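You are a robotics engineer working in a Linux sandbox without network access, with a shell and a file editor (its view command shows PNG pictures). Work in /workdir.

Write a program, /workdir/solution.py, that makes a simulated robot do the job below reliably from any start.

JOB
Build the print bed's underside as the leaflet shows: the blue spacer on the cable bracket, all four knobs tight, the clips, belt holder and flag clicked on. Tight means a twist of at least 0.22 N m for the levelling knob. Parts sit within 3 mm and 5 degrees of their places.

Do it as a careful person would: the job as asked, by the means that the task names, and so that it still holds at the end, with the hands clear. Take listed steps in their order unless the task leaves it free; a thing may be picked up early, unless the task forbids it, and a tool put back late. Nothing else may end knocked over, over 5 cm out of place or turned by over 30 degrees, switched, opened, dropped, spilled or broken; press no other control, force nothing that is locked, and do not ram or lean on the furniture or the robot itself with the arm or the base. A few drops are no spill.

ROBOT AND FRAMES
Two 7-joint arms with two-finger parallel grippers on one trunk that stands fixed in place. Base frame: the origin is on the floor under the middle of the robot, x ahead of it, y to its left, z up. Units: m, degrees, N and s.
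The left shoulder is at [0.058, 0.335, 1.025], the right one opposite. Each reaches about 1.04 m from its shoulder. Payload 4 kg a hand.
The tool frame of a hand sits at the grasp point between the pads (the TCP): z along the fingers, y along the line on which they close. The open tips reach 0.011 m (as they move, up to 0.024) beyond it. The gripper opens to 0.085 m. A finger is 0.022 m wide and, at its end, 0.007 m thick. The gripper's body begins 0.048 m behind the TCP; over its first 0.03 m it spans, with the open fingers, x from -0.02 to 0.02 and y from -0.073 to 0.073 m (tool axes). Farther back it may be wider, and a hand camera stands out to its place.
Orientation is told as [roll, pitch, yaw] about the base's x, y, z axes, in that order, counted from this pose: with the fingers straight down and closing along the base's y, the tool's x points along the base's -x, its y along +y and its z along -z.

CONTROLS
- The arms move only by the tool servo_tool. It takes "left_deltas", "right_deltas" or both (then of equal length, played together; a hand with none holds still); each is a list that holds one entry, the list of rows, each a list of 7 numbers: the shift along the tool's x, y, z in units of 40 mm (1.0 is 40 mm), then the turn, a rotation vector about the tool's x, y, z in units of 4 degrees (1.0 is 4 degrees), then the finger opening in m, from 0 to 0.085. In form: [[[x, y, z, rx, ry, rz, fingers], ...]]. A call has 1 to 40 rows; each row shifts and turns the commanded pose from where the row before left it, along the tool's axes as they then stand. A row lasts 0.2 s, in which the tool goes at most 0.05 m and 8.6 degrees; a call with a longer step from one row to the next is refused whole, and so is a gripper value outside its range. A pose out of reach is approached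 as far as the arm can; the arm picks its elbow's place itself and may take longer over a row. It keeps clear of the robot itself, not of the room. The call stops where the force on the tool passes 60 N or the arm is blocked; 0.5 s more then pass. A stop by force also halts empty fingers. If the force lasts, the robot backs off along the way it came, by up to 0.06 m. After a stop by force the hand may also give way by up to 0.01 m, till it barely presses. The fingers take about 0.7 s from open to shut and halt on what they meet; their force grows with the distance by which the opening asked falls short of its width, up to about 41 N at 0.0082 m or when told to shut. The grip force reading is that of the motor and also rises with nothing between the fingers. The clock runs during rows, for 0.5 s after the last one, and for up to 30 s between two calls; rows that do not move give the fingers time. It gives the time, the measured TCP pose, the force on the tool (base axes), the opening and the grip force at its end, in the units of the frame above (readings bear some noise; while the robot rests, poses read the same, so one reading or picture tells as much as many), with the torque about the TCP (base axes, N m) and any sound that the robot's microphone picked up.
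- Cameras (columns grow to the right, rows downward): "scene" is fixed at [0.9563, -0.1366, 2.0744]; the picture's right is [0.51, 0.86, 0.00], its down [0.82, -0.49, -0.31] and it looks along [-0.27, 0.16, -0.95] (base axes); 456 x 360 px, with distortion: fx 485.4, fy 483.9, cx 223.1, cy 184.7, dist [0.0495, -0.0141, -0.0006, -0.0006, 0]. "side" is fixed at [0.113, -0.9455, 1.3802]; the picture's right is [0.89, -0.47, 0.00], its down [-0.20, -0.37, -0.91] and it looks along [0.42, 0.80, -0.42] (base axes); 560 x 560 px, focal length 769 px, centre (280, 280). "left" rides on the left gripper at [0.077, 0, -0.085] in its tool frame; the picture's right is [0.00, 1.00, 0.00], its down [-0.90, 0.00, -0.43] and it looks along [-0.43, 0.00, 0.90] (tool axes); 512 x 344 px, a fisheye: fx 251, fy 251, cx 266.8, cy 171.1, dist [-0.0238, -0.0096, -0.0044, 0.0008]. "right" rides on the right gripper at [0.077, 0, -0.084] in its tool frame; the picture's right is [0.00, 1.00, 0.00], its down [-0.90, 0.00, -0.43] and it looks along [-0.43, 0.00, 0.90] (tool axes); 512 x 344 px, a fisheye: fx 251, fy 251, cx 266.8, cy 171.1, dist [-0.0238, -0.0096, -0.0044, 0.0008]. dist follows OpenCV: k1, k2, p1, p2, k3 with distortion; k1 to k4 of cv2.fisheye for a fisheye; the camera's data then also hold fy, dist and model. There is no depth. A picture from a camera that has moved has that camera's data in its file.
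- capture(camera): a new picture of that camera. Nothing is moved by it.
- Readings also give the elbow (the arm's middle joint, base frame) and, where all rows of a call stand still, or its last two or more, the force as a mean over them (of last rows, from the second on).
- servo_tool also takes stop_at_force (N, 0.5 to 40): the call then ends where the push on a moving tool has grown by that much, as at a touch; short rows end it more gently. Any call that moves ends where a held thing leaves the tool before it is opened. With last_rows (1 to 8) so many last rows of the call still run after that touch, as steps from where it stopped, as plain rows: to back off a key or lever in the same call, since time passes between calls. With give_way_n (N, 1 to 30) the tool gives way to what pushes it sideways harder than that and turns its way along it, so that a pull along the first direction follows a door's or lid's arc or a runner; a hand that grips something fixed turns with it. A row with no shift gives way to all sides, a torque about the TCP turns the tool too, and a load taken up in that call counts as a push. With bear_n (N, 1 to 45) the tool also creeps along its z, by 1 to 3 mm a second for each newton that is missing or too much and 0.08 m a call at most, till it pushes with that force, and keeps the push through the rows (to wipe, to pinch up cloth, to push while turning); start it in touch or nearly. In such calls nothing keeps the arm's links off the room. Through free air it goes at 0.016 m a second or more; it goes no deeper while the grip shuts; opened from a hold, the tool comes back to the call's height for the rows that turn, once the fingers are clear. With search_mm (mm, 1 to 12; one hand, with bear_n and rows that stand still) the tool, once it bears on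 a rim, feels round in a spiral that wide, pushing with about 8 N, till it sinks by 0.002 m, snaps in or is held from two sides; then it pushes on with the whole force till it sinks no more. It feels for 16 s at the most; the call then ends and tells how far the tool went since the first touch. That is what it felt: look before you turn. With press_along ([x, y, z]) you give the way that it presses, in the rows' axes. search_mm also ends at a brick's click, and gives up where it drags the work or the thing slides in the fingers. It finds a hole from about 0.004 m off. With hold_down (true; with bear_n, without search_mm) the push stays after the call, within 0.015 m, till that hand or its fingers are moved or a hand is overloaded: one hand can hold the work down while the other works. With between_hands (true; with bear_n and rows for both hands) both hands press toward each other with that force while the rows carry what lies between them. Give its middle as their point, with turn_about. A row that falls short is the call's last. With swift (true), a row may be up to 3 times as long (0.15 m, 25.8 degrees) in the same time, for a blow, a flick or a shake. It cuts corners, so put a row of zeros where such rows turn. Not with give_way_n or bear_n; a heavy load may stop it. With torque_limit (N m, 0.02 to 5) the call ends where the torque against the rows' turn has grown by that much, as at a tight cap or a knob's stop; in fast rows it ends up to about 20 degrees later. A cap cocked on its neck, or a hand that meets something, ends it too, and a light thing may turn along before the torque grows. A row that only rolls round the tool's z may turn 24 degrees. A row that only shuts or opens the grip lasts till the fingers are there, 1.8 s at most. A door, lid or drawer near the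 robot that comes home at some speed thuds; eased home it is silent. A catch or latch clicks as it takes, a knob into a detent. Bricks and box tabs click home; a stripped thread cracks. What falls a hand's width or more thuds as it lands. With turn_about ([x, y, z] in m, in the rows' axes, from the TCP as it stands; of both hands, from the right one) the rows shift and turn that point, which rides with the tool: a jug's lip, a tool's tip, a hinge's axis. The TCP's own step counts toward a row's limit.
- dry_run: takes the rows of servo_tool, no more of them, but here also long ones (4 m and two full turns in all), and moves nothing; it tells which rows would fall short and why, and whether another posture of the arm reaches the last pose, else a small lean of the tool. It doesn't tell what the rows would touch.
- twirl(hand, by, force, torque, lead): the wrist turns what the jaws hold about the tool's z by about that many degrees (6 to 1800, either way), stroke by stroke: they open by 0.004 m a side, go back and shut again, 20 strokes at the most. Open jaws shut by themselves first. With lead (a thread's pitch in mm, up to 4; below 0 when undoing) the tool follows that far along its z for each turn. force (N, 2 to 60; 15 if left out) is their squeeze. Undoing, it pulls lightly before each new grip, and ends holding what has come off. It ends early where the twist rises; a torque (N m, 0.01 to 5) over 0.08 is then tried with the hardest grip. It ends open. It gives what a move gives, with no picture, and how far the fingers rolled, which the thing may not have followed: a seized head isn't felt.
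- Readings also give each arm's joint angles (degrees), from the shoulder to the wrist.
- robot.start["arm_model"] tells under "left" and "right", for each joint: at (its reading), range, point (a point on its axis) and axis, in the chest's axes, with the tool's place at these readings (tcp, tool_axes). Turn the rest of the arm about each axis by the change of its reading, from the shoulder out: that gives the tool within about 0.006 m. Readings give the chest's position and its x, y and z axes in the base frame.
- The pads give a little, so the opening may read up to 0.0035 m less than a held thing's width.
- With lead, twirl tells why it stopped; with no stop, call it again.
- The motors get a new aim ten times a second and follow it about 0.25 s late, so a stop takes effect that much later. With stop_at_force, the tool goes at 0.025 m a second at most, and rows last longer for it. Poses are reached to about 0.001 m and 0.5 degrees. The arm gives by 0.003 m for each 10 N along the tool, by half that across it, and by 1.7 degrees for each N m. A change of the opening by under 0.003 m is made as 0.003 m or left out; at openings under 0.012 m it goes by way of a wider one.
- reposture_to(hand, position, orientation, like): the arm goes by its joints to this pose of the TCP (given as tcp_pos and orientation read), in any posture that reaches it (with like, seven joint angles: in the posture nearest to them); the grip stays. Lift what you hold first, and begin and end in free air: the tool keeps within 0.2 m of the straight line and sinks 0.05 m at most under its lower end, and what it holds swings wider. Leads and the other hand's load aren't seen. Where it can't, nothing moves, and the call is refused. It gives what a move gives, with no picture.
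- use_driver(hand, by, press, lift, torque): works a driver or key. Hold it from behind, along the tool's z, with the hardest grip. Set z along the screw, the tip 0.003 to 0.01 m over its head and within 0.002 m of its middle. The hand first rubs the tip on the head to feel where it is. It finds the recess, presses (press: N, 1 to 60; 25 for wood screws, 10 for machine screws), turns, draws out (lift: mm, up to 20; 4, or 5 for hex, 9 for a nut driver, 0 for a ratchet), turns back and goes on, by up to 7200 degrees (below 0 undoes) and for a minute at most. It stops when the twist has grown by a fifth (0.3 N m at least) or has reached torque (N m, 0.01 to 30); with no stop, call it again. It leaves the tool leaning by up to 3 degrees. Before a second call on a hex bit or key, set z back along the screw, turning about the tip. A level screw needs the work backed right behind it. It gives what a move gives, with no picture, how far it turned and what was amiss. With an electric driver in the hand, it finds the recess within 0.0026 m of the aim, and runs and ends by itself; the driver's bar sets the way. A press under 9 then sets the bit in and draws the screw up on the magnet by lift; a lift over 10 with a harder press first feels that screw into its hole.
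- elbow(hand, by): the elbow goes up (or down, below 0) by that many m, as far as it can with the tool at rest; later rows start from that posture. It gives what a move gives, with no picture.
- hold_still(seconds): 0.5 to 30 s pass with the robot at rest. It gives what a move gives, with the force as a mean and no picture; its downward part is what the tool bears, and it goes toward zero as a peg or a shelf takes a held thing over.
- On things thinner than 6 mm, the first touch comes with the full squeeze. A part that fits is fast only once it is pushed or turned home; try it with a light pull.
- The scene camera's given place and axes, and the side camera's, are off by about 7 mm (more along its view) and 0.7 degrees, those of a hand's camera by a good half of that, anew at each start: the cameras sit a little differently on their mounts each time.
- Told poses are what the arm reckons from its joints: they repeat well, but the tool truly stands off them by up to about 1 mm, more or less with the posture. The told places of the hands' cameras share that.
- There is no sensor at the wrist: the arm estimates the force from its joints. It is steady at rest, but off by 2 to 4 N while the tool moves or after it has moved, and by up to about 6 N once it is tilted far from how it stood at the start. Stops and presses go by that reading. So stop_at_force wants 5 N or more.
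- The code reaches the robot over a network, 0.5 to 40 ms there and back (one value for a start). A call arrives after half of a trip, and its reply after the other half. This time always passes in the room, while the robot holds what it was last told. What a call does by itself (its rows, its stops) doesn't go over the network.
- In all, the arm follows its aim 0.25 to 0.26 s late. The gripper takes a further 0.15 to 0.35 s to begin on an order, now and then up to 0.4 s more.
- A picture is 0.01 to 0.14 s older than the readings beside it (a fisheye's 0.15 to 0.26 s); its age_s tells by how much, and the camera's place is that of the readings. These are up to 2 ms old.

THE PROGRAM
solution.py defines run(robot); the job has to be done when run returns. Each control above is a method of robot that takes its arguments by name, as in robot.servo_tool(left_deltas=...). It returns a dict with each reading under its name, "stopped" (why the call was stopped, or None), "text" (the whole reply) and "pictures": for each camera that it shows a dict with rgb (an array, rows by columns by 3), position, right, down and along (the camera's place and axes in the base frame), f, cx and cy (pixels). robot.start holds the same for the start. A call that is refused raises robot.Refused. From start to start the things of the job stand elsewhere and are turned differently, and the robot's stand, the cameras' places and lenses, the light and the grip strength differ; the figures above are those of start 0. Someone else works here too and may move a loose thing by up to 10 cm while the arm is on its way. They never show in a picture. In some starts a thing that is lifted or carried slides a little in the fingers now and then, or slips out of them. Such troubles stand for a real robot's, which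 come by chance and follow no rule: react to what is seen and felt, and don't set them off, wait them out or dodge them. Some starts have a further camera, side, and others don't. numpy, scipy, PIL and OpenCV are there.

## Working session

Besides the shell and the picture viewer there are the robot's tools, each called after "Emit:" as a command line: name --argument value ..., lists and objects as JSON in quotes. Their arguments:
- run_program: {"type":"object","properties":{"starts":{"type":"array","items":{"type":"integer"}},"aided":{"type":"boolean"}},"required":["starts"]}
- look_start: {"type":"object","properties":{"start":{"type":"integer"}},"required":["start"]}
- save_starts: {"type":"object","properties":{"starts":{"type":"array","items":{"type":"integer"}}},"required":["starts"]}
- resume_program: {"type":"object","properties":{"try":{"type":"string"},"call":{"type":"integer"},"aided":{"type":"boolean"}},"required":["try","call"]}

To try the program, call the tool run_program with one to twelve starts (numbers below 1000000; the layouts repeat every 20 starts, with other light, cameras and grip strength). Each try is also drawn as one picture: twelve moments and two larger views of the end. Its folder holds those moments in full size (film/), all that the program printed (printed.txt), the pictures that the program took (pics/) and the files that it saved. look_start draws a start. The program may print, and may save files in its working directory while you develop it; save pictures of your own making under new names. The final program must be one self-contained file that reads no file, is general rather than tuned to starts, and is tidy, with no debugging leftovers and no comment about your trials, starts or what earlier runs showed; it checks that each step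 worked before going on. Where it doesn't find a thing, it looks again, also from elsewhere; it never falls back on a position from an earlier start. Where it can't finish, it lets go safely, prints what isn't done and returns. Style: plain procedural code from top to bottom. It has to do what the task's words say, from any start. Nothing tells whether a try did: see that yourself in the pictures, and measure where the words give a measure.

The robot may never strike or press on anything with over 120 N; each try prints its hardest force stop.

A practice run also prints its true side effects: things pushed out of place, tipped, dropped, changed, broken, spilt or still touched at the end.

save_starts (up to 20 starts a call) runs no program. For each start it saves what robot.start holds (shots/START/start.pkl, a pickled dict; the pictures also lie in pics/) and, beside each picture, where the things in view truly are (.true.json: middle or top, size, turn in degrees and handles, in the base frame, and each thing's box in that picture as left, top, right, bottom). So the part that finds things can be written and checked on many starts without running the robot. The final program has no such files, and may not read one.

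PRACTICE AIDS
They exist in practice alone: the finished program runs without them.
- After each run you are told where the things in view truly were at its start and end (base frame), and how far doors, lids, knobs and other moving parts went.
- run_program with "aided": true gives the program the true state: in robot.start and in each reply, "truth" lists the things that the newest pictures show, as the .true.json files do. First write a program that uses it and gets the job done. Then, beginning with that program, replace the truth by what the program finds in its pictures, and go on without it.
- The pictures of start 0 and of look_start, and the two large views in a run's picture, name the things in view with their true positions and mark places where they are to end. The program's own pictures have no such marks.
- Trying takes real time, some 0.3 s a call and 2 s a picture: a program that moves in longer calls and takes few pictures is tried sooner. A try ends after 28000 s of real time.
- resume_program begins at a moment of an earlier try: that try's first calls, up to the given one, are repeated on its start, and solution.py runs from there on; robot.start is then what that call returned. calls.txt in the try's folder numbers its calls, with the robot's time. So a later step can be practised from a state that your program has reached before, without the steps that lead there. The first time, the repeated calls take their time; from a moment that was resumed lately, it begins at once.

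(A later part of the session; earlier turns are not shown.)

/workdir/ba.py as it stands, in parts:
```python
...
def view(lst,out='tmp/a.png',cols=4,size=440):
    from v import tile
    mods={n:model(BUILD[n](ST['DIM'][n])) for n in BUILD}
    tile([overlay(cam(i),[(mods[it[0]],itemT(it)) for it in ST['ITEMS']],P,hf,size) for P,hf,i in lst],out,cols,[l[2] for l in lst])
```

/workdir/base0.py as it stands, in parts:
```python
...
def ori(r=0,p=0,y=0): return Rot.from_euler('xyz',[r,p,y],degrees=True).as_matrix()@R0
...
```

View /workdir/runs/005_start1/film.png

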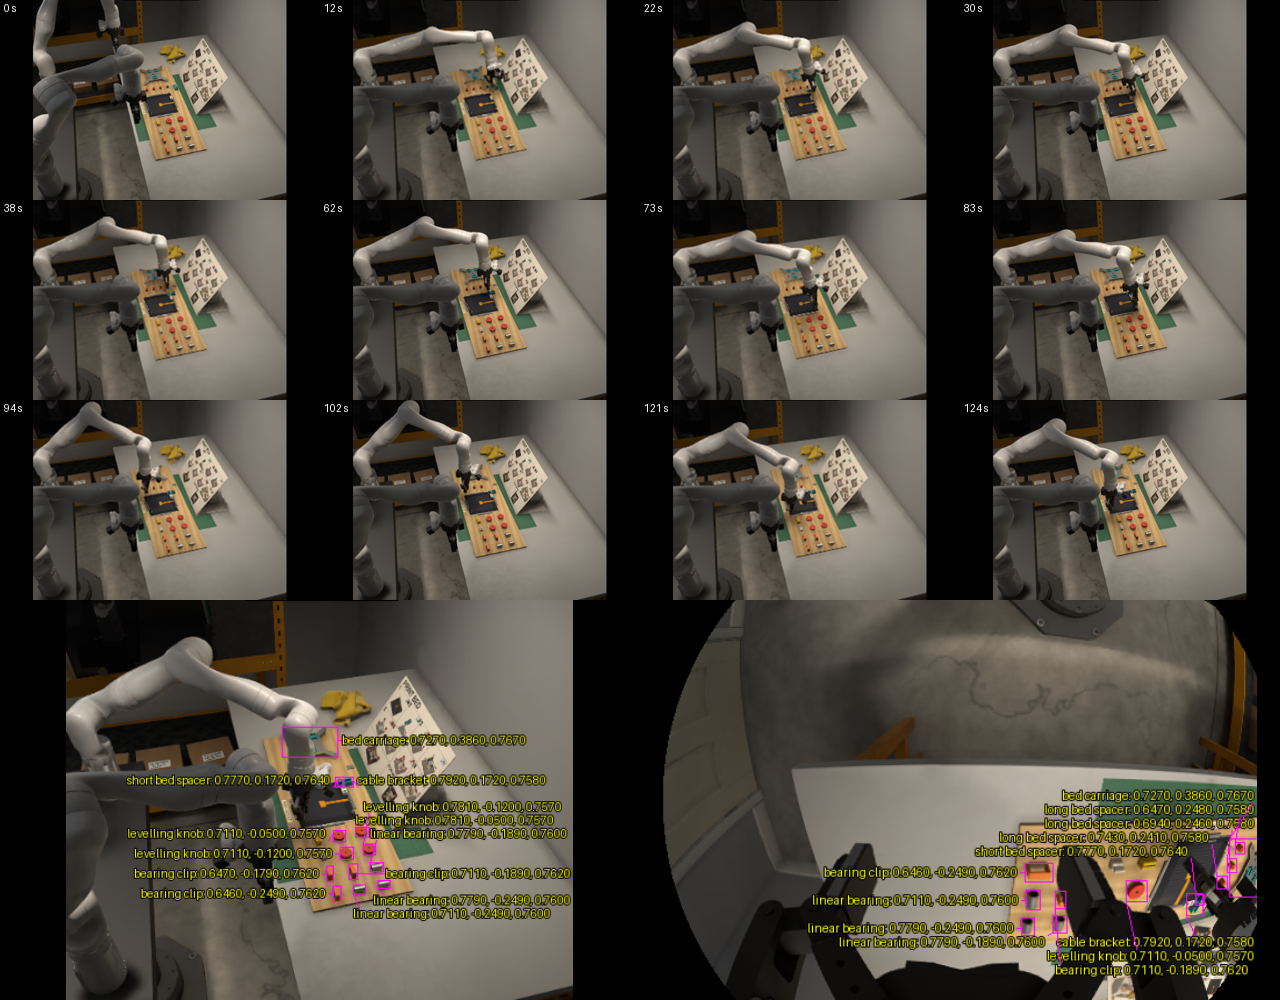

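```bash
cd /workdir; grep -n "\[37\]\|\[39\]" runs/005_start1/log.txt | cut -c150-900; grep -v "^\[.*\] to" runs/005_start1/log.txt | tail -32 | sed 's/ T \[[^]]*\]//' | cut -c1-420
```

```text
stopped in row 3 (left hand): the force on the tool changed by as much as was asked; the commanded pose now lies on the row's line, as far along as the tool got {'stopped in row 3 (left hand)': "the force on the tool changed by as much as was asked; the commanded pose now lies on the row's line, as far along as the tool got"}
7  {'the left tool went since the first touch': [0.0008, 0.0109, -0.0001]}
wrist 0.6887848802653966 final z 0.7868
   short by 22.9
[39] bear 8 {'search_mm': 4} l [0.7632, 0.1625, 0.7867] [0.4, 8.6, 159.4] F [-2.3, -3.2, 9.3] gap 0.0156 46.8 q7 4.3 t 57.7  {'the left tool went since the first touch': [0.0008, 0.0109, -0.0001]}
[41] grip 0.028 l [0.763, 0.1624, 0.7867] [0.4, 8.5, 159.3] F [-1.3, -0.5, 0.8] gap 0.0284 0.0 q7 4.3 t 60.5  
    short bed spacer [0.766, 0.161, 0.764] -100.0 0 [0.757, 0.771] {}
    long bed spacer [0.732, 0.234, 0.758] -90.0 0 [0.749, 0.767] {}
    long bed spacer [0.685, 0.233, 0.758] -90.0 0 [0.749, 0.767] {}
    long bed spacer [0.638, 0.233, 0.758] -90.0 0 [0.749, 0.767] {}
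[47] grip 0.0 l [0.7253, 0.2273, 0.791] [-0.3, 14.2, 170.0] F [0.0, 0.7, 3.9] gap 0.0 37.0 q7 -4.1 t 68.6  
wrist 0.707768087275998 final z 0.7950000000000002
   short by 4.6
[57] grip 0.028 l [0.7604, 0.0001, 0.7987] [-0.3, 14.1, 154.9] F [-0.8, -4.4, -0.2] gap 0.0284 0.0 q7 -3.3 t 81.5  
    short bed spacer [0.767, 0.163, 0.764] -100.0 0 [0.757, 0.771] {}
    long bed spacer [0.735, 0.23, 0.758] -89.0 0 [0.749, 0.767] {}
    long bed spacer [0.686, 0.236, 0.758] -90.0 0 [0.749, 0.767] {}
    long bed spacer [0.639, 0.235, 0.758] -90.0 0 [0.749, 0.767] {}
[63] grip 0.0 l [0.6845, 0.2267, 0.7906] [-0.4, 0.5, 169.9] F [-0.6, 0.1, 4.1] gap 0.0 37.3 q7 -2.9 t 89.2  
wrist 0.5952358241565271 final z 0.7946
   short by 5.1
[72] grip 0.028 l [0.6177, 0.1497, 0.7993] [-0.1, 0.5, 149.8] F [0.4, -3.0, 0.8] gap 0.0281 0.0 q7 5.6 t 100.5  
    short bed spacer [0.772, 0.166, 0.764] -101.0 0 [0.757, 0.771] {}
    long bed spacer [0.739, 0.235, 0.758] -89.0 0 [0.749, 0.767] {}
    long bed spacer [0.69, 0.239, 0.758] -90.0 0 [0.749, 0.767] {}
    long bed spacer [0.642, 0.242, 0.758] -90.0 0 [0.749, 0.767] {}
[79] grip 0.0 l [0.6354, 0.2258, 0.7897] [0.0, 0.1, 170.2] F [0.6, -1.2, -0.6] gap 0.0 37.4 q7 -4.0 t 108.7  
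wrist 0.6551997509497098 final z 0.7937000000000001
   short by -2.4
[89] grip 0.028 l [0.6124, -0.0, 0.7917] [0.3, -0.1, 149.7] F [-2.0, -4.1, -0.2] gap 0.0281 0.2 q7 -4.7 t 122.2  
    short bed spacer [0.777, 0.172, 0.764] -101.0 0 [0.757, 0.771] {}
    long bed spacer [0.743, 0.241, 0.758] -90.0 0 [0.749, 0.767] {}
    long bed spacer [0.694, 0.246, 0.758] -90.0 0 [0.749, 0.767] {}
    long bed spacer [0.647, 0.248, 0.758] -90.0 0 [0.749, 0.767] {}
```

```bash
cd /workdir
mkdir -p src; cat > src/a_head.py <<'E'
"""Builds the underside of a print bed from its kit, in the order of the leaflet.

Every part is found in the hand cameras' pictures by its colour and then placed exactly by fitting the edges
of a model of it. The parts' sizes are in mm; everything else is in m, degrees and N, in the base frame.
"""
import cv2
import numpy as np
from scipy.spatial.transform import Rotation

UP = np.array([0.0, 0.0, 1.0])
FINGERS_DOWN = np.diag([-1.0, 1.0, -1.0])
HANDS = ("left", "right")


class GiveUp(Exception):
    """A step can't be finished."""


# ---------------------------------------------------------------- poses

def turn(x=0.0, y=0.0, z=0.0):
    return Rotation.from_euler("xyz", [x, y, z], degrees=True).as_matrix()


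def spin(vector):
    return Rotation.from_rotvec(vector, degrees=True).as_matrix()


def spin_of(axes):
    return Rotation.from_matrix(axes).as_rotvec(degrees=True)


def frame(origin=(0, 0, 0), axes=np.eye(3)):
    pose = np.eye(4)
    pose[:3, :3], pose[:3, 3] = axes, origin
    return pose


def inverse(pose):
    return np.linalg.inv(pose)


def apply(pose, points):
    return np.asarray(points) @ pose[:3, :3].T + pose[:3, 3]


def shifted(pose, by):
    return frame(by) @ pose


def length(vectors):
    return np.linalg.norm(vectors, axis=-1)


def wrap(angle, period=360):
    return (angle + period / 2) % period - period / 2


def yaw_of(axes):
    return np.degrees(np.arctan2(axes[1, 0] - axes[0, 1], axes[0, 0] + axes[1, 1]))


def tilt_of(axes):
    return np.degrees(np.arccos(np.clip(axes[2, 2], -1, 1)))

E
cat > src/b_models.py <<'E'

# ---------------------------------------------------------------- models of the parts

def prism(outline, low, high, curved=False, pose=np.eye(4)):
    """A convex solid, or a flat mark where low equals high. Each edge names its two corners and two faces."""
    outline = np.array(outline, float)
    n = len(outline)
    corners = np.vstack([np.c_[outline, np.full(n, low)], np.c_[outline, np.full(n, high)]])
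    sides = np.roll(outline, -1, 0) - outline
    normals = np.vstack([np.c_[sides[:, 1], -sides[:, 0], np.zeros(n)] / length(sides)[:, None], -UP, UP])
    corners, normals = apply(pose, corners) / 1000, normals @ pose[:3, :3].T
    edges = [(n + i, n + (i + 1) % n, n + 1 if low == high else i, n + 1, False) for i in range(n)]
    if low != high:
        edges += [(i, (i + 1) % n, i, n, False) for i in range(n)]
        edges += [(i, n + i, (i - 1) % n, i, curved) for i in range(n)]
    return {"corners": corners, "normals": normals, "edges": edges, "mark": low == high,
            "offsets": (normals * corners[[*range(n), 0, n]]).sum(1)}


def box(xs, ys, low, high):
    (x0, x1), (y0, y1) = sorted(xs), sorted(ys)
    return prism([(x0, y0), (x1, y0), (x1, y1), (x0, y1)], low, high)


def block(half_x, half_y, low, high, x=0, y=0):
    return box((x - half_x, x + half_x), (y - half_y, y + half_y), low, high)


def disc(radius, low, high, x=0, y=0, pose=np.eye(4)):
    angles = np.radians(np.arange(0, 360, 12 if radius > 12 else 15 if radius > 4 else 30))
    return prism(np.c_[x + radius * np.cos(angles), y + radius * np.sin(angles)], low, high, True, pose)


def make_model(solids):
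    """Points along all edges that lie on the outside, with their directions and the normals beside them."""
    rows = []
    for solid in solids:
        for i, j, a, b, curved in solid["edges"]:
            start, span = solid["corners"][i], solid["corners"][j] - solid["corners"][i]
            count = int(np.clip(round(length(span) / 0.0012), 1, 50))
            points = start + np.outer((np.arange(count) + 0.5) / count, span)
            for other in solids:
                if other is not solid and not other["mark"] and not solid["mark"]:
                    points = points[(points @ other["normals"].T - other["offsets"]).max(1) > 5e-5]
            rows += [[*p, *span / length(span), *solid["normals"][a], *solid["normals"][b], curved] for p in points]
    rows = np.array(rows)
    return {"points": rows[:, :3], "along": rows[:, 3:6], "face_a": rows[:, 6:9], "face_b": rows[:, 9:12],
            "curved": rows[:, 12] > 0, "solids": [s for s in solids if not s["mark"]]}


BOTH = (-1, 1)
SCREWS = [(75, 75), (75, -75), (-75, 75), (-75, -75)]       # the first stands beside the terminal block
SEATS = [(26, 37.1), (-26, 37.1), (0, -37.1)]
FLAG_TAB = (-39.1, -24.1)
BED_TOP, SCREW_TOP, PLATE_TOP, CARRIAGE_TOP = 4.0, 32.0, 8.0, 4.0


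def carriage_solids():
    solids = [block(48.3, 56.3, 0, 4), block(10, 3.3, 4, 12.2), block(3.4, 5.8, 4, 12, *FLAG_TAB)]
    tip = [(106.1 + 9 * np.cos(a), 9 * np.sin(a)) for a in np.radians(np.linspace(-90, 90, 9))]
    for x, y in SCREWS:
        arm = frame(axes=turn(z=np.degrees(np.arctan2(y, x))))
        solids += [prism([(55, -9), *tip, (55, 9)], 0, 4, True, arm), disc(2.8, 4, 4, x, y)]
    for x, y in SEATS:
        solids.append(block(18, 13, 4, 5.5, x, y))
        for side in BOTH:
            solids += [block(1.7, 8.8, 5.5, 9.5, x + side * 16.3, y), block(9.5, 1.65, 5.5, 11.5, x, y + side * 11.35)]
            solids += [block(1.5, 1.65, 4, 11.5, x + end * 8, y + side * 14.65) for end in BOTH]
    return solids


def tip_reach(gap):
    """How far the finger tips lie beyond the TCP at this opening."""
    return np.sqrt(0.05715 ** 2 - (gap / 2 - 0.0055) ** 2) - 0.03295


def gripper_solids(gap):
    """A generous hull of what the gripper hides."""
    half, tip = gap * 500, tip_reach(gap) * 1000
    solids = [block(40, 70, -120, -46)]
    for side in BOTH:
        solids += [box((-11.8, 11.8), (side * (half + 0.1), side * (half + 8)), tip - 40, tip + 0.8),
                   box((-12, 12), (side * (half + 6), side * (half + 15)), tip - 40, tip - 4),
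                   box((-20, 20), (side * min(half, 12), side * (half + 45)), tip - 75, tip - 33)]
    return solids


SOLIDS = {
    "bed": [block(87.6, 87.6, 4.1, 4.1), block(9, 14.3, 4.1, 4.1), box((9, 84.8), (-5.5, 5.5), 4.1, 4.1),
            box((72, 87), (26, 52), 4.1, 15)] + [disc(2.2, 4.1, SCREW_TOP, x, y) for x, y in SCREWS],
    "cable bracket": [box((-10, 42), (-10, 10), 4, 7.7), box((16.2, 42), (-10, 10), 0, 4), disc(2.6, 7.7, 7.7)]
                     + [box((20.4, 42), (5 * side, 10 * side), 7.7, 17.6) for side in BOTH],
    "blue spacer": [disc(7.9, 0, 13.8), disc(2.7, 13.8, 13.8)],
    "red spacer": [disc(7.9, 0, 18), disc(2.7, 18, 18)],
    "carriage": carriage_solids(),
    "knob": [disc(17.5, 6.2, 16), disc(3, 16, 16)],
    "bearing": [disc(9.45, -14.4, 14.4, pose=frame((0, 0, 9.5), turn(y=90)))]
               + [disc(7.5, 14.4, 14.4, pose=frame((0, 0, 9.5), turn(y=90 * side))) for side in BOTH],
    "clip": [block(5.95, 16.5, 22, 25.4)] + [block(5.95, 1.5, 0, 22, 0, 15 * side) for side in BOTH],
    "flag": [block(7.4, 9.9, 0, 14), block(1.4, 9.9, 14, 26)],
    "belt holder": [block(14.9, 7.9, 0, 12.4)] + [block(14.9, 3.3, 12.4, 20.1, 0, 4.6 * side) for side in BOTH],
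}
MODELS = {kind: make_model(solids) for kind, solids in SOLIDS.items()}

E
cat > src/d_motion.py <<'E'

# ---------------------------------------------------------------- moving the arms

SIDE = {"left": 1, "right": -1}
WRIST_TO_TCP = 0.3095
ARM_REACH = 0.726
TWIST_RANGE = (18, 295)     # of a hand's camera, away from pointing at its shoulder, within the last joint's range
CAMERA_PLACE, CAMERA_VIEW = np.array([0.077, 0, -0.085]), np.array([-0.43, 0, 0.903])


def call(job, control, **arguments):
    reply = getattr(job["robot"], control)(**arguments)
    job["now"] = {**job["now"], **reply}
    dev_call(job, control, arguments, reply)  #DEV
    return reply


def tool_pose(job, hand):
    return frame(job["now"][hand + "_tcp_pos"], turn(*job["now"][hand + "_orientation"]) @ FINGERS_DOWN)


def hand_axes(yaw, pitch=0.0, roll=0.0):
    return turn(roll, pitch, yaw) @ FINGERS_DOWN


def stretch(job, hand, pose):
    return length(apply(pose, -WRIST_TO_TCP * UP) - job["shoulder"][hand])


def bearing_to(job, hand, pose):
    x, y, _ = apply(pose, -WRIST_TO_TCP * UP) - job["shoulder"][hand]
    return np.degrees(np.arctan2(y, x))


def twist(job, hand, pose):
    return SIDE[hand] * (yaw_of(pose[:3, :3] @ FINGERS_DOWN) - bearing_to(job, hand, pose)) % 360


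def reachable(job, hand, pose):
    return stretch(job, hand, pose) <= ARM_REACH and TWIST_RANGE[0] <= twist(job, hand, pose) <= TWIST_RANGE[1]


def leaned(job, hand, pose, pivot, limit=ARM_REACH):
    """The pose, leaned about the pivot toward the shoulder as far as the arm's reach needs it."""
    axis = np.cross(pivot - job["shoulder"][hand], UP)
    for angle in np.arange(0, 45, 0.5):
        leaning = frame(pivot, spin(axis / length(axis) * angle)) @ frame(-pivot) @ pose
        if stretch(job, hand, leaning) <= limit:
            break
    return leaning


def way_to(job, hand, goal, step):
    """Poses on a straight line to the goal. The hand turns the way round that its last joint allows."""
    start = job["aim"][hand]
    rough = 160 - job["now"][hand + "_joint angles"][6] * 1.0
    twists = [rough + wrap(twist(job, hand, start) - rough), twist(job, hand, goal)]
    yaws = [bearing_to(job, hand, pose) + SIDE[hand] * t for pose, t in zip((start, goal), twists)]
    if length(spin_of(start[:3, :3].T @ goal[:3, :3])) < 5:
        yaws[1] = yaws[0] + wrap(yaws[1] - yaws[0])
    leans = [spin_of(pose[:3, :3] @ hand_axes(yaw).T) for pose, yaw in zip((start, goal), yaws)]
    swing = abs(yaws[1] - yaws[0]) + length(leans[1] - leans[0])
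    count = int(np.ceil(max(length(goal[:3, 3] - start[:3, 3]) / step, swing / 7.5, 1)))
    limit = max(ARM_REACH, stretch(job, hand, start), stretch(job, hand, goal)) + 0.001
    poses = []
    for share in np.arange(1, count + 1) / count:
        place = start[:3, 3] + share * (goal[:3, 3] - start[:3, 3])
        axes = spin(leans[0] + share * (leans[1] - leans[0])) @ hand_axes(yaws[0] + share * (yaws[1] - yaws[0]))
        poses.append(leaned(job, hand, frame(place, axes), place, limit))
    return poses


def play(job, hand, poses, **options):
    """Runs the hand through these poses. Returns why it was stopped, or None."""
    rows, last = [], job["aim"][hand]
    for pose in poses:
        change = inverse(last) @ pose
        turning = spin_of(change[:3, :3])
        count = int(max(length(change[:3, 3]) / 0.049, length(turning) / 8.5)) + 1
        for k in range(count):
            shift = spin(turning * k / count).T @ change[:3, 3] / count
            rows.append([*map(float, shift / 0.04), *map(float, turning / count / 4), job["opening"][hand]])
        last = pose
    for first in range(0, len(rows), 40):
        reply = call(job, "servo_tool", **{hand + "_deltas": [rows[first:first + 40]]}, **options)
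        if reply["stopped"]:
            break
    reached = tool_pose(job, hand)
    miss = inverse(last) @ reached
    if reply["stopped"] or "bear_n" in options or length(miss[:3, 3]) > 0.003 or length(spin_of(miss[:3, :3])) > 1.5:
        last = reached
    job["aim"][hand] = last
    return reply["stopped"]


def move(job, hand, goal, step=0.035, rest=0, **options):
    return play(job, hand, way_to(job, hand, goal, step) + [goal] * rest, **options)


def view_pose(job, hand, target, distance, yaw, pitch=0.0):
    """The pose from which the hand's camera looks at the target."""
    axes = hand_axes(yaw, pitch)
    return leaned(job, hand, frame(target - axes @ (CAMERA_VIEW * distance + CAMERA_PLACE), axes), target, 0.72)


def ready_pose(job, hand):
    """Drawn back from the table, with all of it in the camera's view."""
    return frame(job["shoulder"][hand] + [0.42, -0.06 * SIDE[hand], 0.0], hand_axes(15 * SIDE[hand], -15))

E
cat > src/z_dev.py <<'E'

import pickle
LF = open('log.txt', 'w')
DEV = {'n': 0, 'shots': []}


def log(*a):
    LF.write(' '.join(str(x) for x in a) + '\n'); LF.flush()


def mm(v):
    return np.round(np.array(v) * 1000, 1).tolist()


def pstr(P):
    return f"{mm(P[:3,3])} rpy {np.round(Rotation.from_matrix(P[:3,:3]).as_euler('xyz',degrees=True),1).tolist()}"


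def dev_call(job, control, a, r):
    DEV['n'] += 1
    if control in ('capture',):
        return
    hs = [h for h in HANDS if h + '_deltas' in a or a.get('hand') == h] or ['left']
    S = job['now']
    extra = {k: v for k, v in r.items() if k not in ('text', 'pictures', 'truth', 'stopped', 'time_s', 'chest position', 'chest axes') and not k.startswith(('left_', 'right_', 'stopped')) and 'allow a turn' not in k}
    opts = {k: v for k, v in a.items() if not k.endswith('_deltas') and k not in ('hand', 'press_along')}
    for h in hs:
        log(f"  [{DEV['n']}] t{S['time_s']} {h[0]}", '' if control == 'servo_tool' else control, len(a[h + '_deltas'][0]) if h + '_deltas' in a else '', opts or '', mm(S[h + '_tcp_pos']), S[h + '_orientation'], 'F', S[h + '_contact_force'], 'Tz', S[h + '_torque'][2], 'g', round(S[h + '_finger_gap'] * 1000, 1), S[h + '_finger_force'], 'q7', round(S[h + '_joint angles'][6]), 'STOP ' + r['stopped'][:90] if r['stopped'] else '', extra or '')


def dev_shot(shot):
    shot['n'] = DEV['n']
    with open('shots.pkl', 'ab') as f:
        pickle.dump({k: v for k, v in shot.items() if k not in ('tone', 'cache')}, f)


def dev_truth(job, *names):
    r = call(job, 'capture', camera='scene')
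    log('    truth', [(t['name'], t['centre'], t['yaw'], t['tilt']) for t in r.get('truth', []) if any(n in t['name'] for n in names)])
E
cat > exp1.py <<'E'
def snap(job,hand):
    p=dict(call(job,'capture',camera=hand)['pictures'][hand]); p.update(hand=hand,tool=tool_pose(job,hand),gap=job['now'][hand+'_finger_gap']); dev_shot(p)
def run(robot):
    job={'robot':robot,'now':robot.start,'opening':{h:.085 for h in HANDS}}
    job['shoulder']={h:np.array(robot.start['arm_model'][h]['point'][1])+robot.start['chest position'] for h in HANDS}
    job['aim']={h:tool_pose(job,h) for h in HANDS}
    for h in HANDS: move(job,h,ready_pose(job,h),rest=3)
    for h in HANDS: snap(job,h)
    bed=np.array([.69,.075,.749])
    for h in HANDS:
        s=SIDE[h]
        az=np.degrees(np.arctan2(*(bed-job['shoulder'][h])[1::-1]))
        for tw,pit,d in [(30,-10,.26),(110,15,.24),(190,25,.24)]:
            move(job,h,view_pose(job,h,bed,d,az+s*tw,pit),rest=3); snap(job,h)
        for off in (.24,):
            t=bed+[0,s*off,0]
            move(job,h,view_pose(job,h,t,.3,s*180,20),rest=3); snap(job,h)
            move(job,h,view_pose(job,h,t,.3,s*15,0),rest=3); snap(job,h)
        move(job,h,ready_pose(job,h))
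E
cat src/a_head.py src/b_models.py src/d_motion.py src/z_dev.py exp1.py > solution.py
```

```text
(no output)
```

Emit:
run_program --starts '[14,3,8,19]'

```text
start 14: the program ran to its end; ended at 57 s after 27 calls; force stops 0; side effects: none; picture: runs/006_start14/film.png
truly, at the start (base frame, m): cable bracket middle [0.827, 0.209, 0.758], turned -180.0 degrees; short bed spacer middle [0.777, 0.225, 0.756], turned -90.0 degrees; long bed spacer middle [0.73, 0.225, 0.758], turned -90.0 degrees; long bed spacer middle [0.683, 0.225, 0.758], turned -90.0 degrees; long bed spacer middle [0.636, 0.225, 0.758], turned -90.0 degrees; bed carriage middle [0.715, 0.363, 0.767], turned -90.0 degrees; linear bearing middle [0.769, -0.213, 0.76], turned -90.0 degrees; linear bearing middle [0.769, -0.273, 0.76], turned -90.0 degrees; linear bearing middle [0.701, -0.273, 0.76], turned -90.0 degrees; levelling knob middle [0.771, -0.073, 0.757], turned -90.0 degrees; levelling knob middle [0.771, -0.143, 0.757], turned -90.0 degrees; levelling knob middle [0.701, -0.073, 0.757], turned -90.0 degrees; levelling knob middle [0.701, -0.143, 0.757], turned -90.0 degrees; bearing clip middle [0.637, -0.202, 0.762], turned -90.0 degrees; bearing clip middle [0.637, -0.272, 0.762], turned -90.0 degrees; bearing clip middle [0.701, -0.212, 0.762], turned -90.0 degrees
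truly, at the end (base frame, m): cable bracket middle [0.827, 0.209, 0.758], turned -180.0 degrees; short bed spacer middle [0.777, 0.225, 0.756], turned -90.0 degrees; long bed spacer middle [0.73, 0.225, 0.758], turned -90.0 degrees; long bed spacer middle [0.683, 0.225, 0.758], turned -90.0 degrees; long bed spacer middle [0.636, 0.225, 0.758], turned -90.0 degrees; bed carriage middle [0.715, 0.363, 0.767], turned -90.0 degrees; linear bearing middle [0.769, -0.213, 0.76], turned -90.0 degrees; linear bearing middle [0.769, -0.273, 0.76], turned -90.0 degrees; linear bearing middle [0.701, -0.273, 0.76], turned -90.0 degrees; levelling knob middle [0.771, -0.073, 0.757], turned -90.0 degrees; levelling knob middle [0.771, -0.143, 0.757], turned -90.0 degrees; levelling knob middle [0.701, -0.073, 0.757], turned -90.0 degrees; levelling knob middle [0.701, -0.143, 0.757], turned -90.0 degrees; bearing clip middle [0.637, -0.202, 0.762], turned -90.0 degrees; bearing clip middle [0.637, -0.272, 0.762], turned -90.0 degrees; bearing clip middle [0.701, -0.212, 0.762], turned -90.0 degrees

start 3: the program ran to its end; ended at 48 s after 26 calls; force stops 0; side effects: none; picture: runs/006_start3/film.png
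truly, at the start (base frame, m): cable bracket middle [0.827, 0.209, 0.758], turned -180.0 degrees; short bed spacer middle [0.777, 0.225, 0.756], turned -90.0 degrees; long bed spacer middle [0.73, 0.225, 0.758], turned -90.0 degrees; long bed spacer middle [0.683, 0.225, 0.758], turned -90.0 degrees; long bed spacer middle [0.636, 0.225, 0.758], turned -90.0 degrees; bed carriage middle [0.715, 0.363, 0.767], turned -90.0 degrees; linear bearing middle [0.769, -0.213, 0.76], turned -90.0 degrees; linear bearing middle [0.769, -0.273, 0.76], turned -90.0 degrees; linear bearing middle [0.701, -0.273, 0.76], turned -90.0 degrees; levelling knob middle [0.771, -0.073, 0.757], turned -90.0 degrees; levelling knob middle [0.771, -0.143, 0.757], turned -90.0 degrees; levelling knob middle [0.701, -0.073, 0.757], turned -90.0 degrees; levelling knob middle [0.701, -0.143, 0.757], turned -90.0 degrees; bearing clip middle [0.637, -0.202, 0.762], turned -90.0 degrees; bearing clip middle [0.637, -0.272, 0.762], turned -90.0 degrees; bearing clip middle [0.701, -0.212, 0.762], turned -90.0 degrees
truly, at the end (base frame, m): cable bracket middle [0.827, 0.209, 0.758], turned -180.0 degrees; short bed spacer middle [0.777, 0.225, 0.756], turned -90.0 degrees; long bed spacer middle [0.73, 0.225, 0.758], turned -90.0 degrees; long bed spacer middle [0.683, 0.225, 0.758], turned -90.0 degrees; long bed spacer middle [0.636, 0.225, 0.758], turned -90.0 degrees; bed carriage middle [0.715, 0.363, 0.767], turned -90.0 degrees; linear bearing middle [0.769, -0.213, 0.76], turned -90.0 degrees; linear bearing middle [0.769, -0.273, 0.76], turned -90.0 degrees; linear bearing middle [0.701, -0.273, 0.76], turned -90.0 degrees; levelling knob middle [0.771, -0.073, 0.757], turned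 -90.0 degrees; levelling knob middle [0.771, -0.143, 0.757], turned -90.0 degrees; levelling knob middle [0.701, -0.073, 0.757], turned -90.0 degrees; levelling knob middle [0.701, -0.143, 0.757], turned -90.0 degrees; bearing clip middle [0.637, -0.202, 0.762], turned -90.0 degrees; bearing clip middle [0.637, -0.272, 0.762], turned -90.0 degrees; bearing clip middle [0.701, -0.212, 0.762], turned -90.0 degrees

start 8: the program ran to its end; ended at 48 s after 26 calls; force stops 0; side effects: none; picture: runs/006_start8/film.png
truly, at the start (base frame, m): cable bracket middle [0.827, 0.209, 0.758], turned -180.0 degrees; short bed spacer middle [0.777, 0.225, 0.756], turned -90.0 degrees; long bed spacer middle [0.73, 0.225, 0.758], turned -90.0 degrees; long bed spacer middle [0.683, 0.225, 0.758], turned -90.0 degrees; long bed spacer middle [0.636, 0.225, 0.758], turned -90.0 degrees; bed carriage middle [0.715, 0.363, 0.767], turned -90.0 degrees; linear bearing middle [0.769, -0.213, 0.76], turned -90.0 degrees; linear bearing middle [0.769, -0.273, 0.76], turned -90.0 degrees; linear bearing middle [0.701, -0.273, 0.76], turned -90.0 degrees; levelling knob middle [0.771, -0.073, 0.757], turned -90.0 degrees; levelling knob middle [0.771, -0.143, 0.757], turned -90.0 degrees; levelling knob middle [0.701, -0.073, 0.757], turned -90.0 degrees; levelling knob middle [0.701, -0.143, 0.757], turned -90.0 degrees; bearing clip middle [0.637, -0.202, 0.762], turned -90.0 degrees; bearing clip middle [0.637, -0.272, 0.762], turned -90.0 degrees; bearing clip middle [0.701, -0.212, 0.762], turned -90.0 degrees
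truly, at the end (base frame, m): cable bracket middle [0.827, 0.209, 0.758], turned -180.0 degrees; short bed spacer middle [0.777, 0.225, 0.756], turned -90.0 degrees; long bed spacer middle [0.73, 0.225, 0.758], turned -90.0 degrees; long bed spacer middle [0.683, 0.225, 0.758], turned -90.0 degrees; long bed spacer middle [0.636, 0.225, 0.758], turned -90.0 degrees; bed carriage middle [0.715, 0.363, 0.767], turned -90.0 degrees; linear bearing middle [0.769, -0.213, 0.76], turned -90.0 degrees; linear bearing middle [0.769, -0.273, 0.76], turned -90.0 degrees; linear bearing middle [0.701, -0.273, 0.76], turned -90.0 degrees; levelling knob middle [0.771, -0.073, 0.757], turned -90.0 degrees; levelling knob middle [0.771, -0.143, 0.757], turned -90.0 degrees; levelling knob middle [0.701, -0.073, 0.757], turned -90.0 degrees; levelling knob middle [0.701, -0.143, 0.757], turned -90.0 degrees; bearing clip middle [0.637, -0.202, 0.762], turned -90.0 degrees; bearing clip middle [0.637, -0.272, 0.762], turned -90.0 degrees; bearing clip middle [0.701, -0.212, 0.762], turned -90.0 degrees

start 19: the program ran to its end; ended at 49 s after 26 calls; force stops 0; side effects: none; picture: runs/006_start19/film.png
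truly, at the start (base frame, m): cable bracket middle [0.827, 0.209, 0.758], turned -180.0 degrees; short bed spacer middle [0.777, 0.225, 0.756], turned -90.0 degrees; long bed spacer middle [0.73, 0.225, 0.758], turned -90.0 degrees; long bed spacer middle [0.683, 0.225, 0.758], turned -90.0 degrees; long bed spacer middle [0.636, 0.225, 0.758], turned -90.0 degrees; bed carriage middle [0.715, 0.363, 0.767], turned -90.0 degrees; linear bearing middle [0.769, -0.213, 0.76], turned -90.0 degrees; linear bearing middle [0.769, -0.273, 0.76], turned -90.0 degrees; linear bearing middle [0.701, -0.273, 0.76], turned -90.0 degrees; levelling knob middle [0.771, -0.073, 0.757], turned -90.0 degrees; levelling knob middle [0.771, -0.143, 0.757], turned -90.0 degrees; levelling knob middle [0.701, -0.073, 0.757], turned -90.0 degrees; levelling knob middle [0.701, -0.143, 0.757], turned -90.0 degrees; bearing clip middle [0.637, -0.202, 0.762], turned -90.0 degrees; bearing clip middle [0.637, -0.272, 0.762], turned -90.0 degrees; bearing clip middle [0.701, -0.212, 0.762], turned -90.0 degrees
truly, at the end (base frame, m): cable bracket middle [0.827, 0.209, 0.758], turned -180.0 degrees; short bed spacer middle [0.777, 0.225, 0.756], turned -90.0 degrees; long bed spacer middle [0.73, 0.225, 0.758], turned -90.0 degrees; long bed spacer middle [0.683, 0.225, 0.758], turned -90.0 degrees; long bed spacer middle [0.636, 0.225, 0.758], turned -90.0 degrees; bed carriage middle [0.715, 0.363, 0.767], turned -90.0 degrees; linear bearing middle [0.769, -0.213, 0.76], turned -90.0 degrees; linear bearing middle [0.769, -0.273, 0.76], turned -90.0 degrees; linear bearing middle [0.701, -0.273, 0.76], turned -90.0 degrees; levelling knob middle [0.771, -0.073, 0.757], turned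 -90.0 degrees; levelling knob middle [0.771, -0.143, 0.757], turned -90.0 degrees; levelling knob middle [0.701, -0.073, 0.757], turned -90.0 degrees; levelling knob middle [0.701, -0.143, 0.757], turned -90.0 degrees; bearing clip middle [0.637, -0.202, 0.762], turned -90.0 degrees; bearing clip middle [0.637, -0.272, 0.762], turned -90.0 degrees; bearing clip middle [0.701, -0.212, 0.762], turned -90.0 degrees
```

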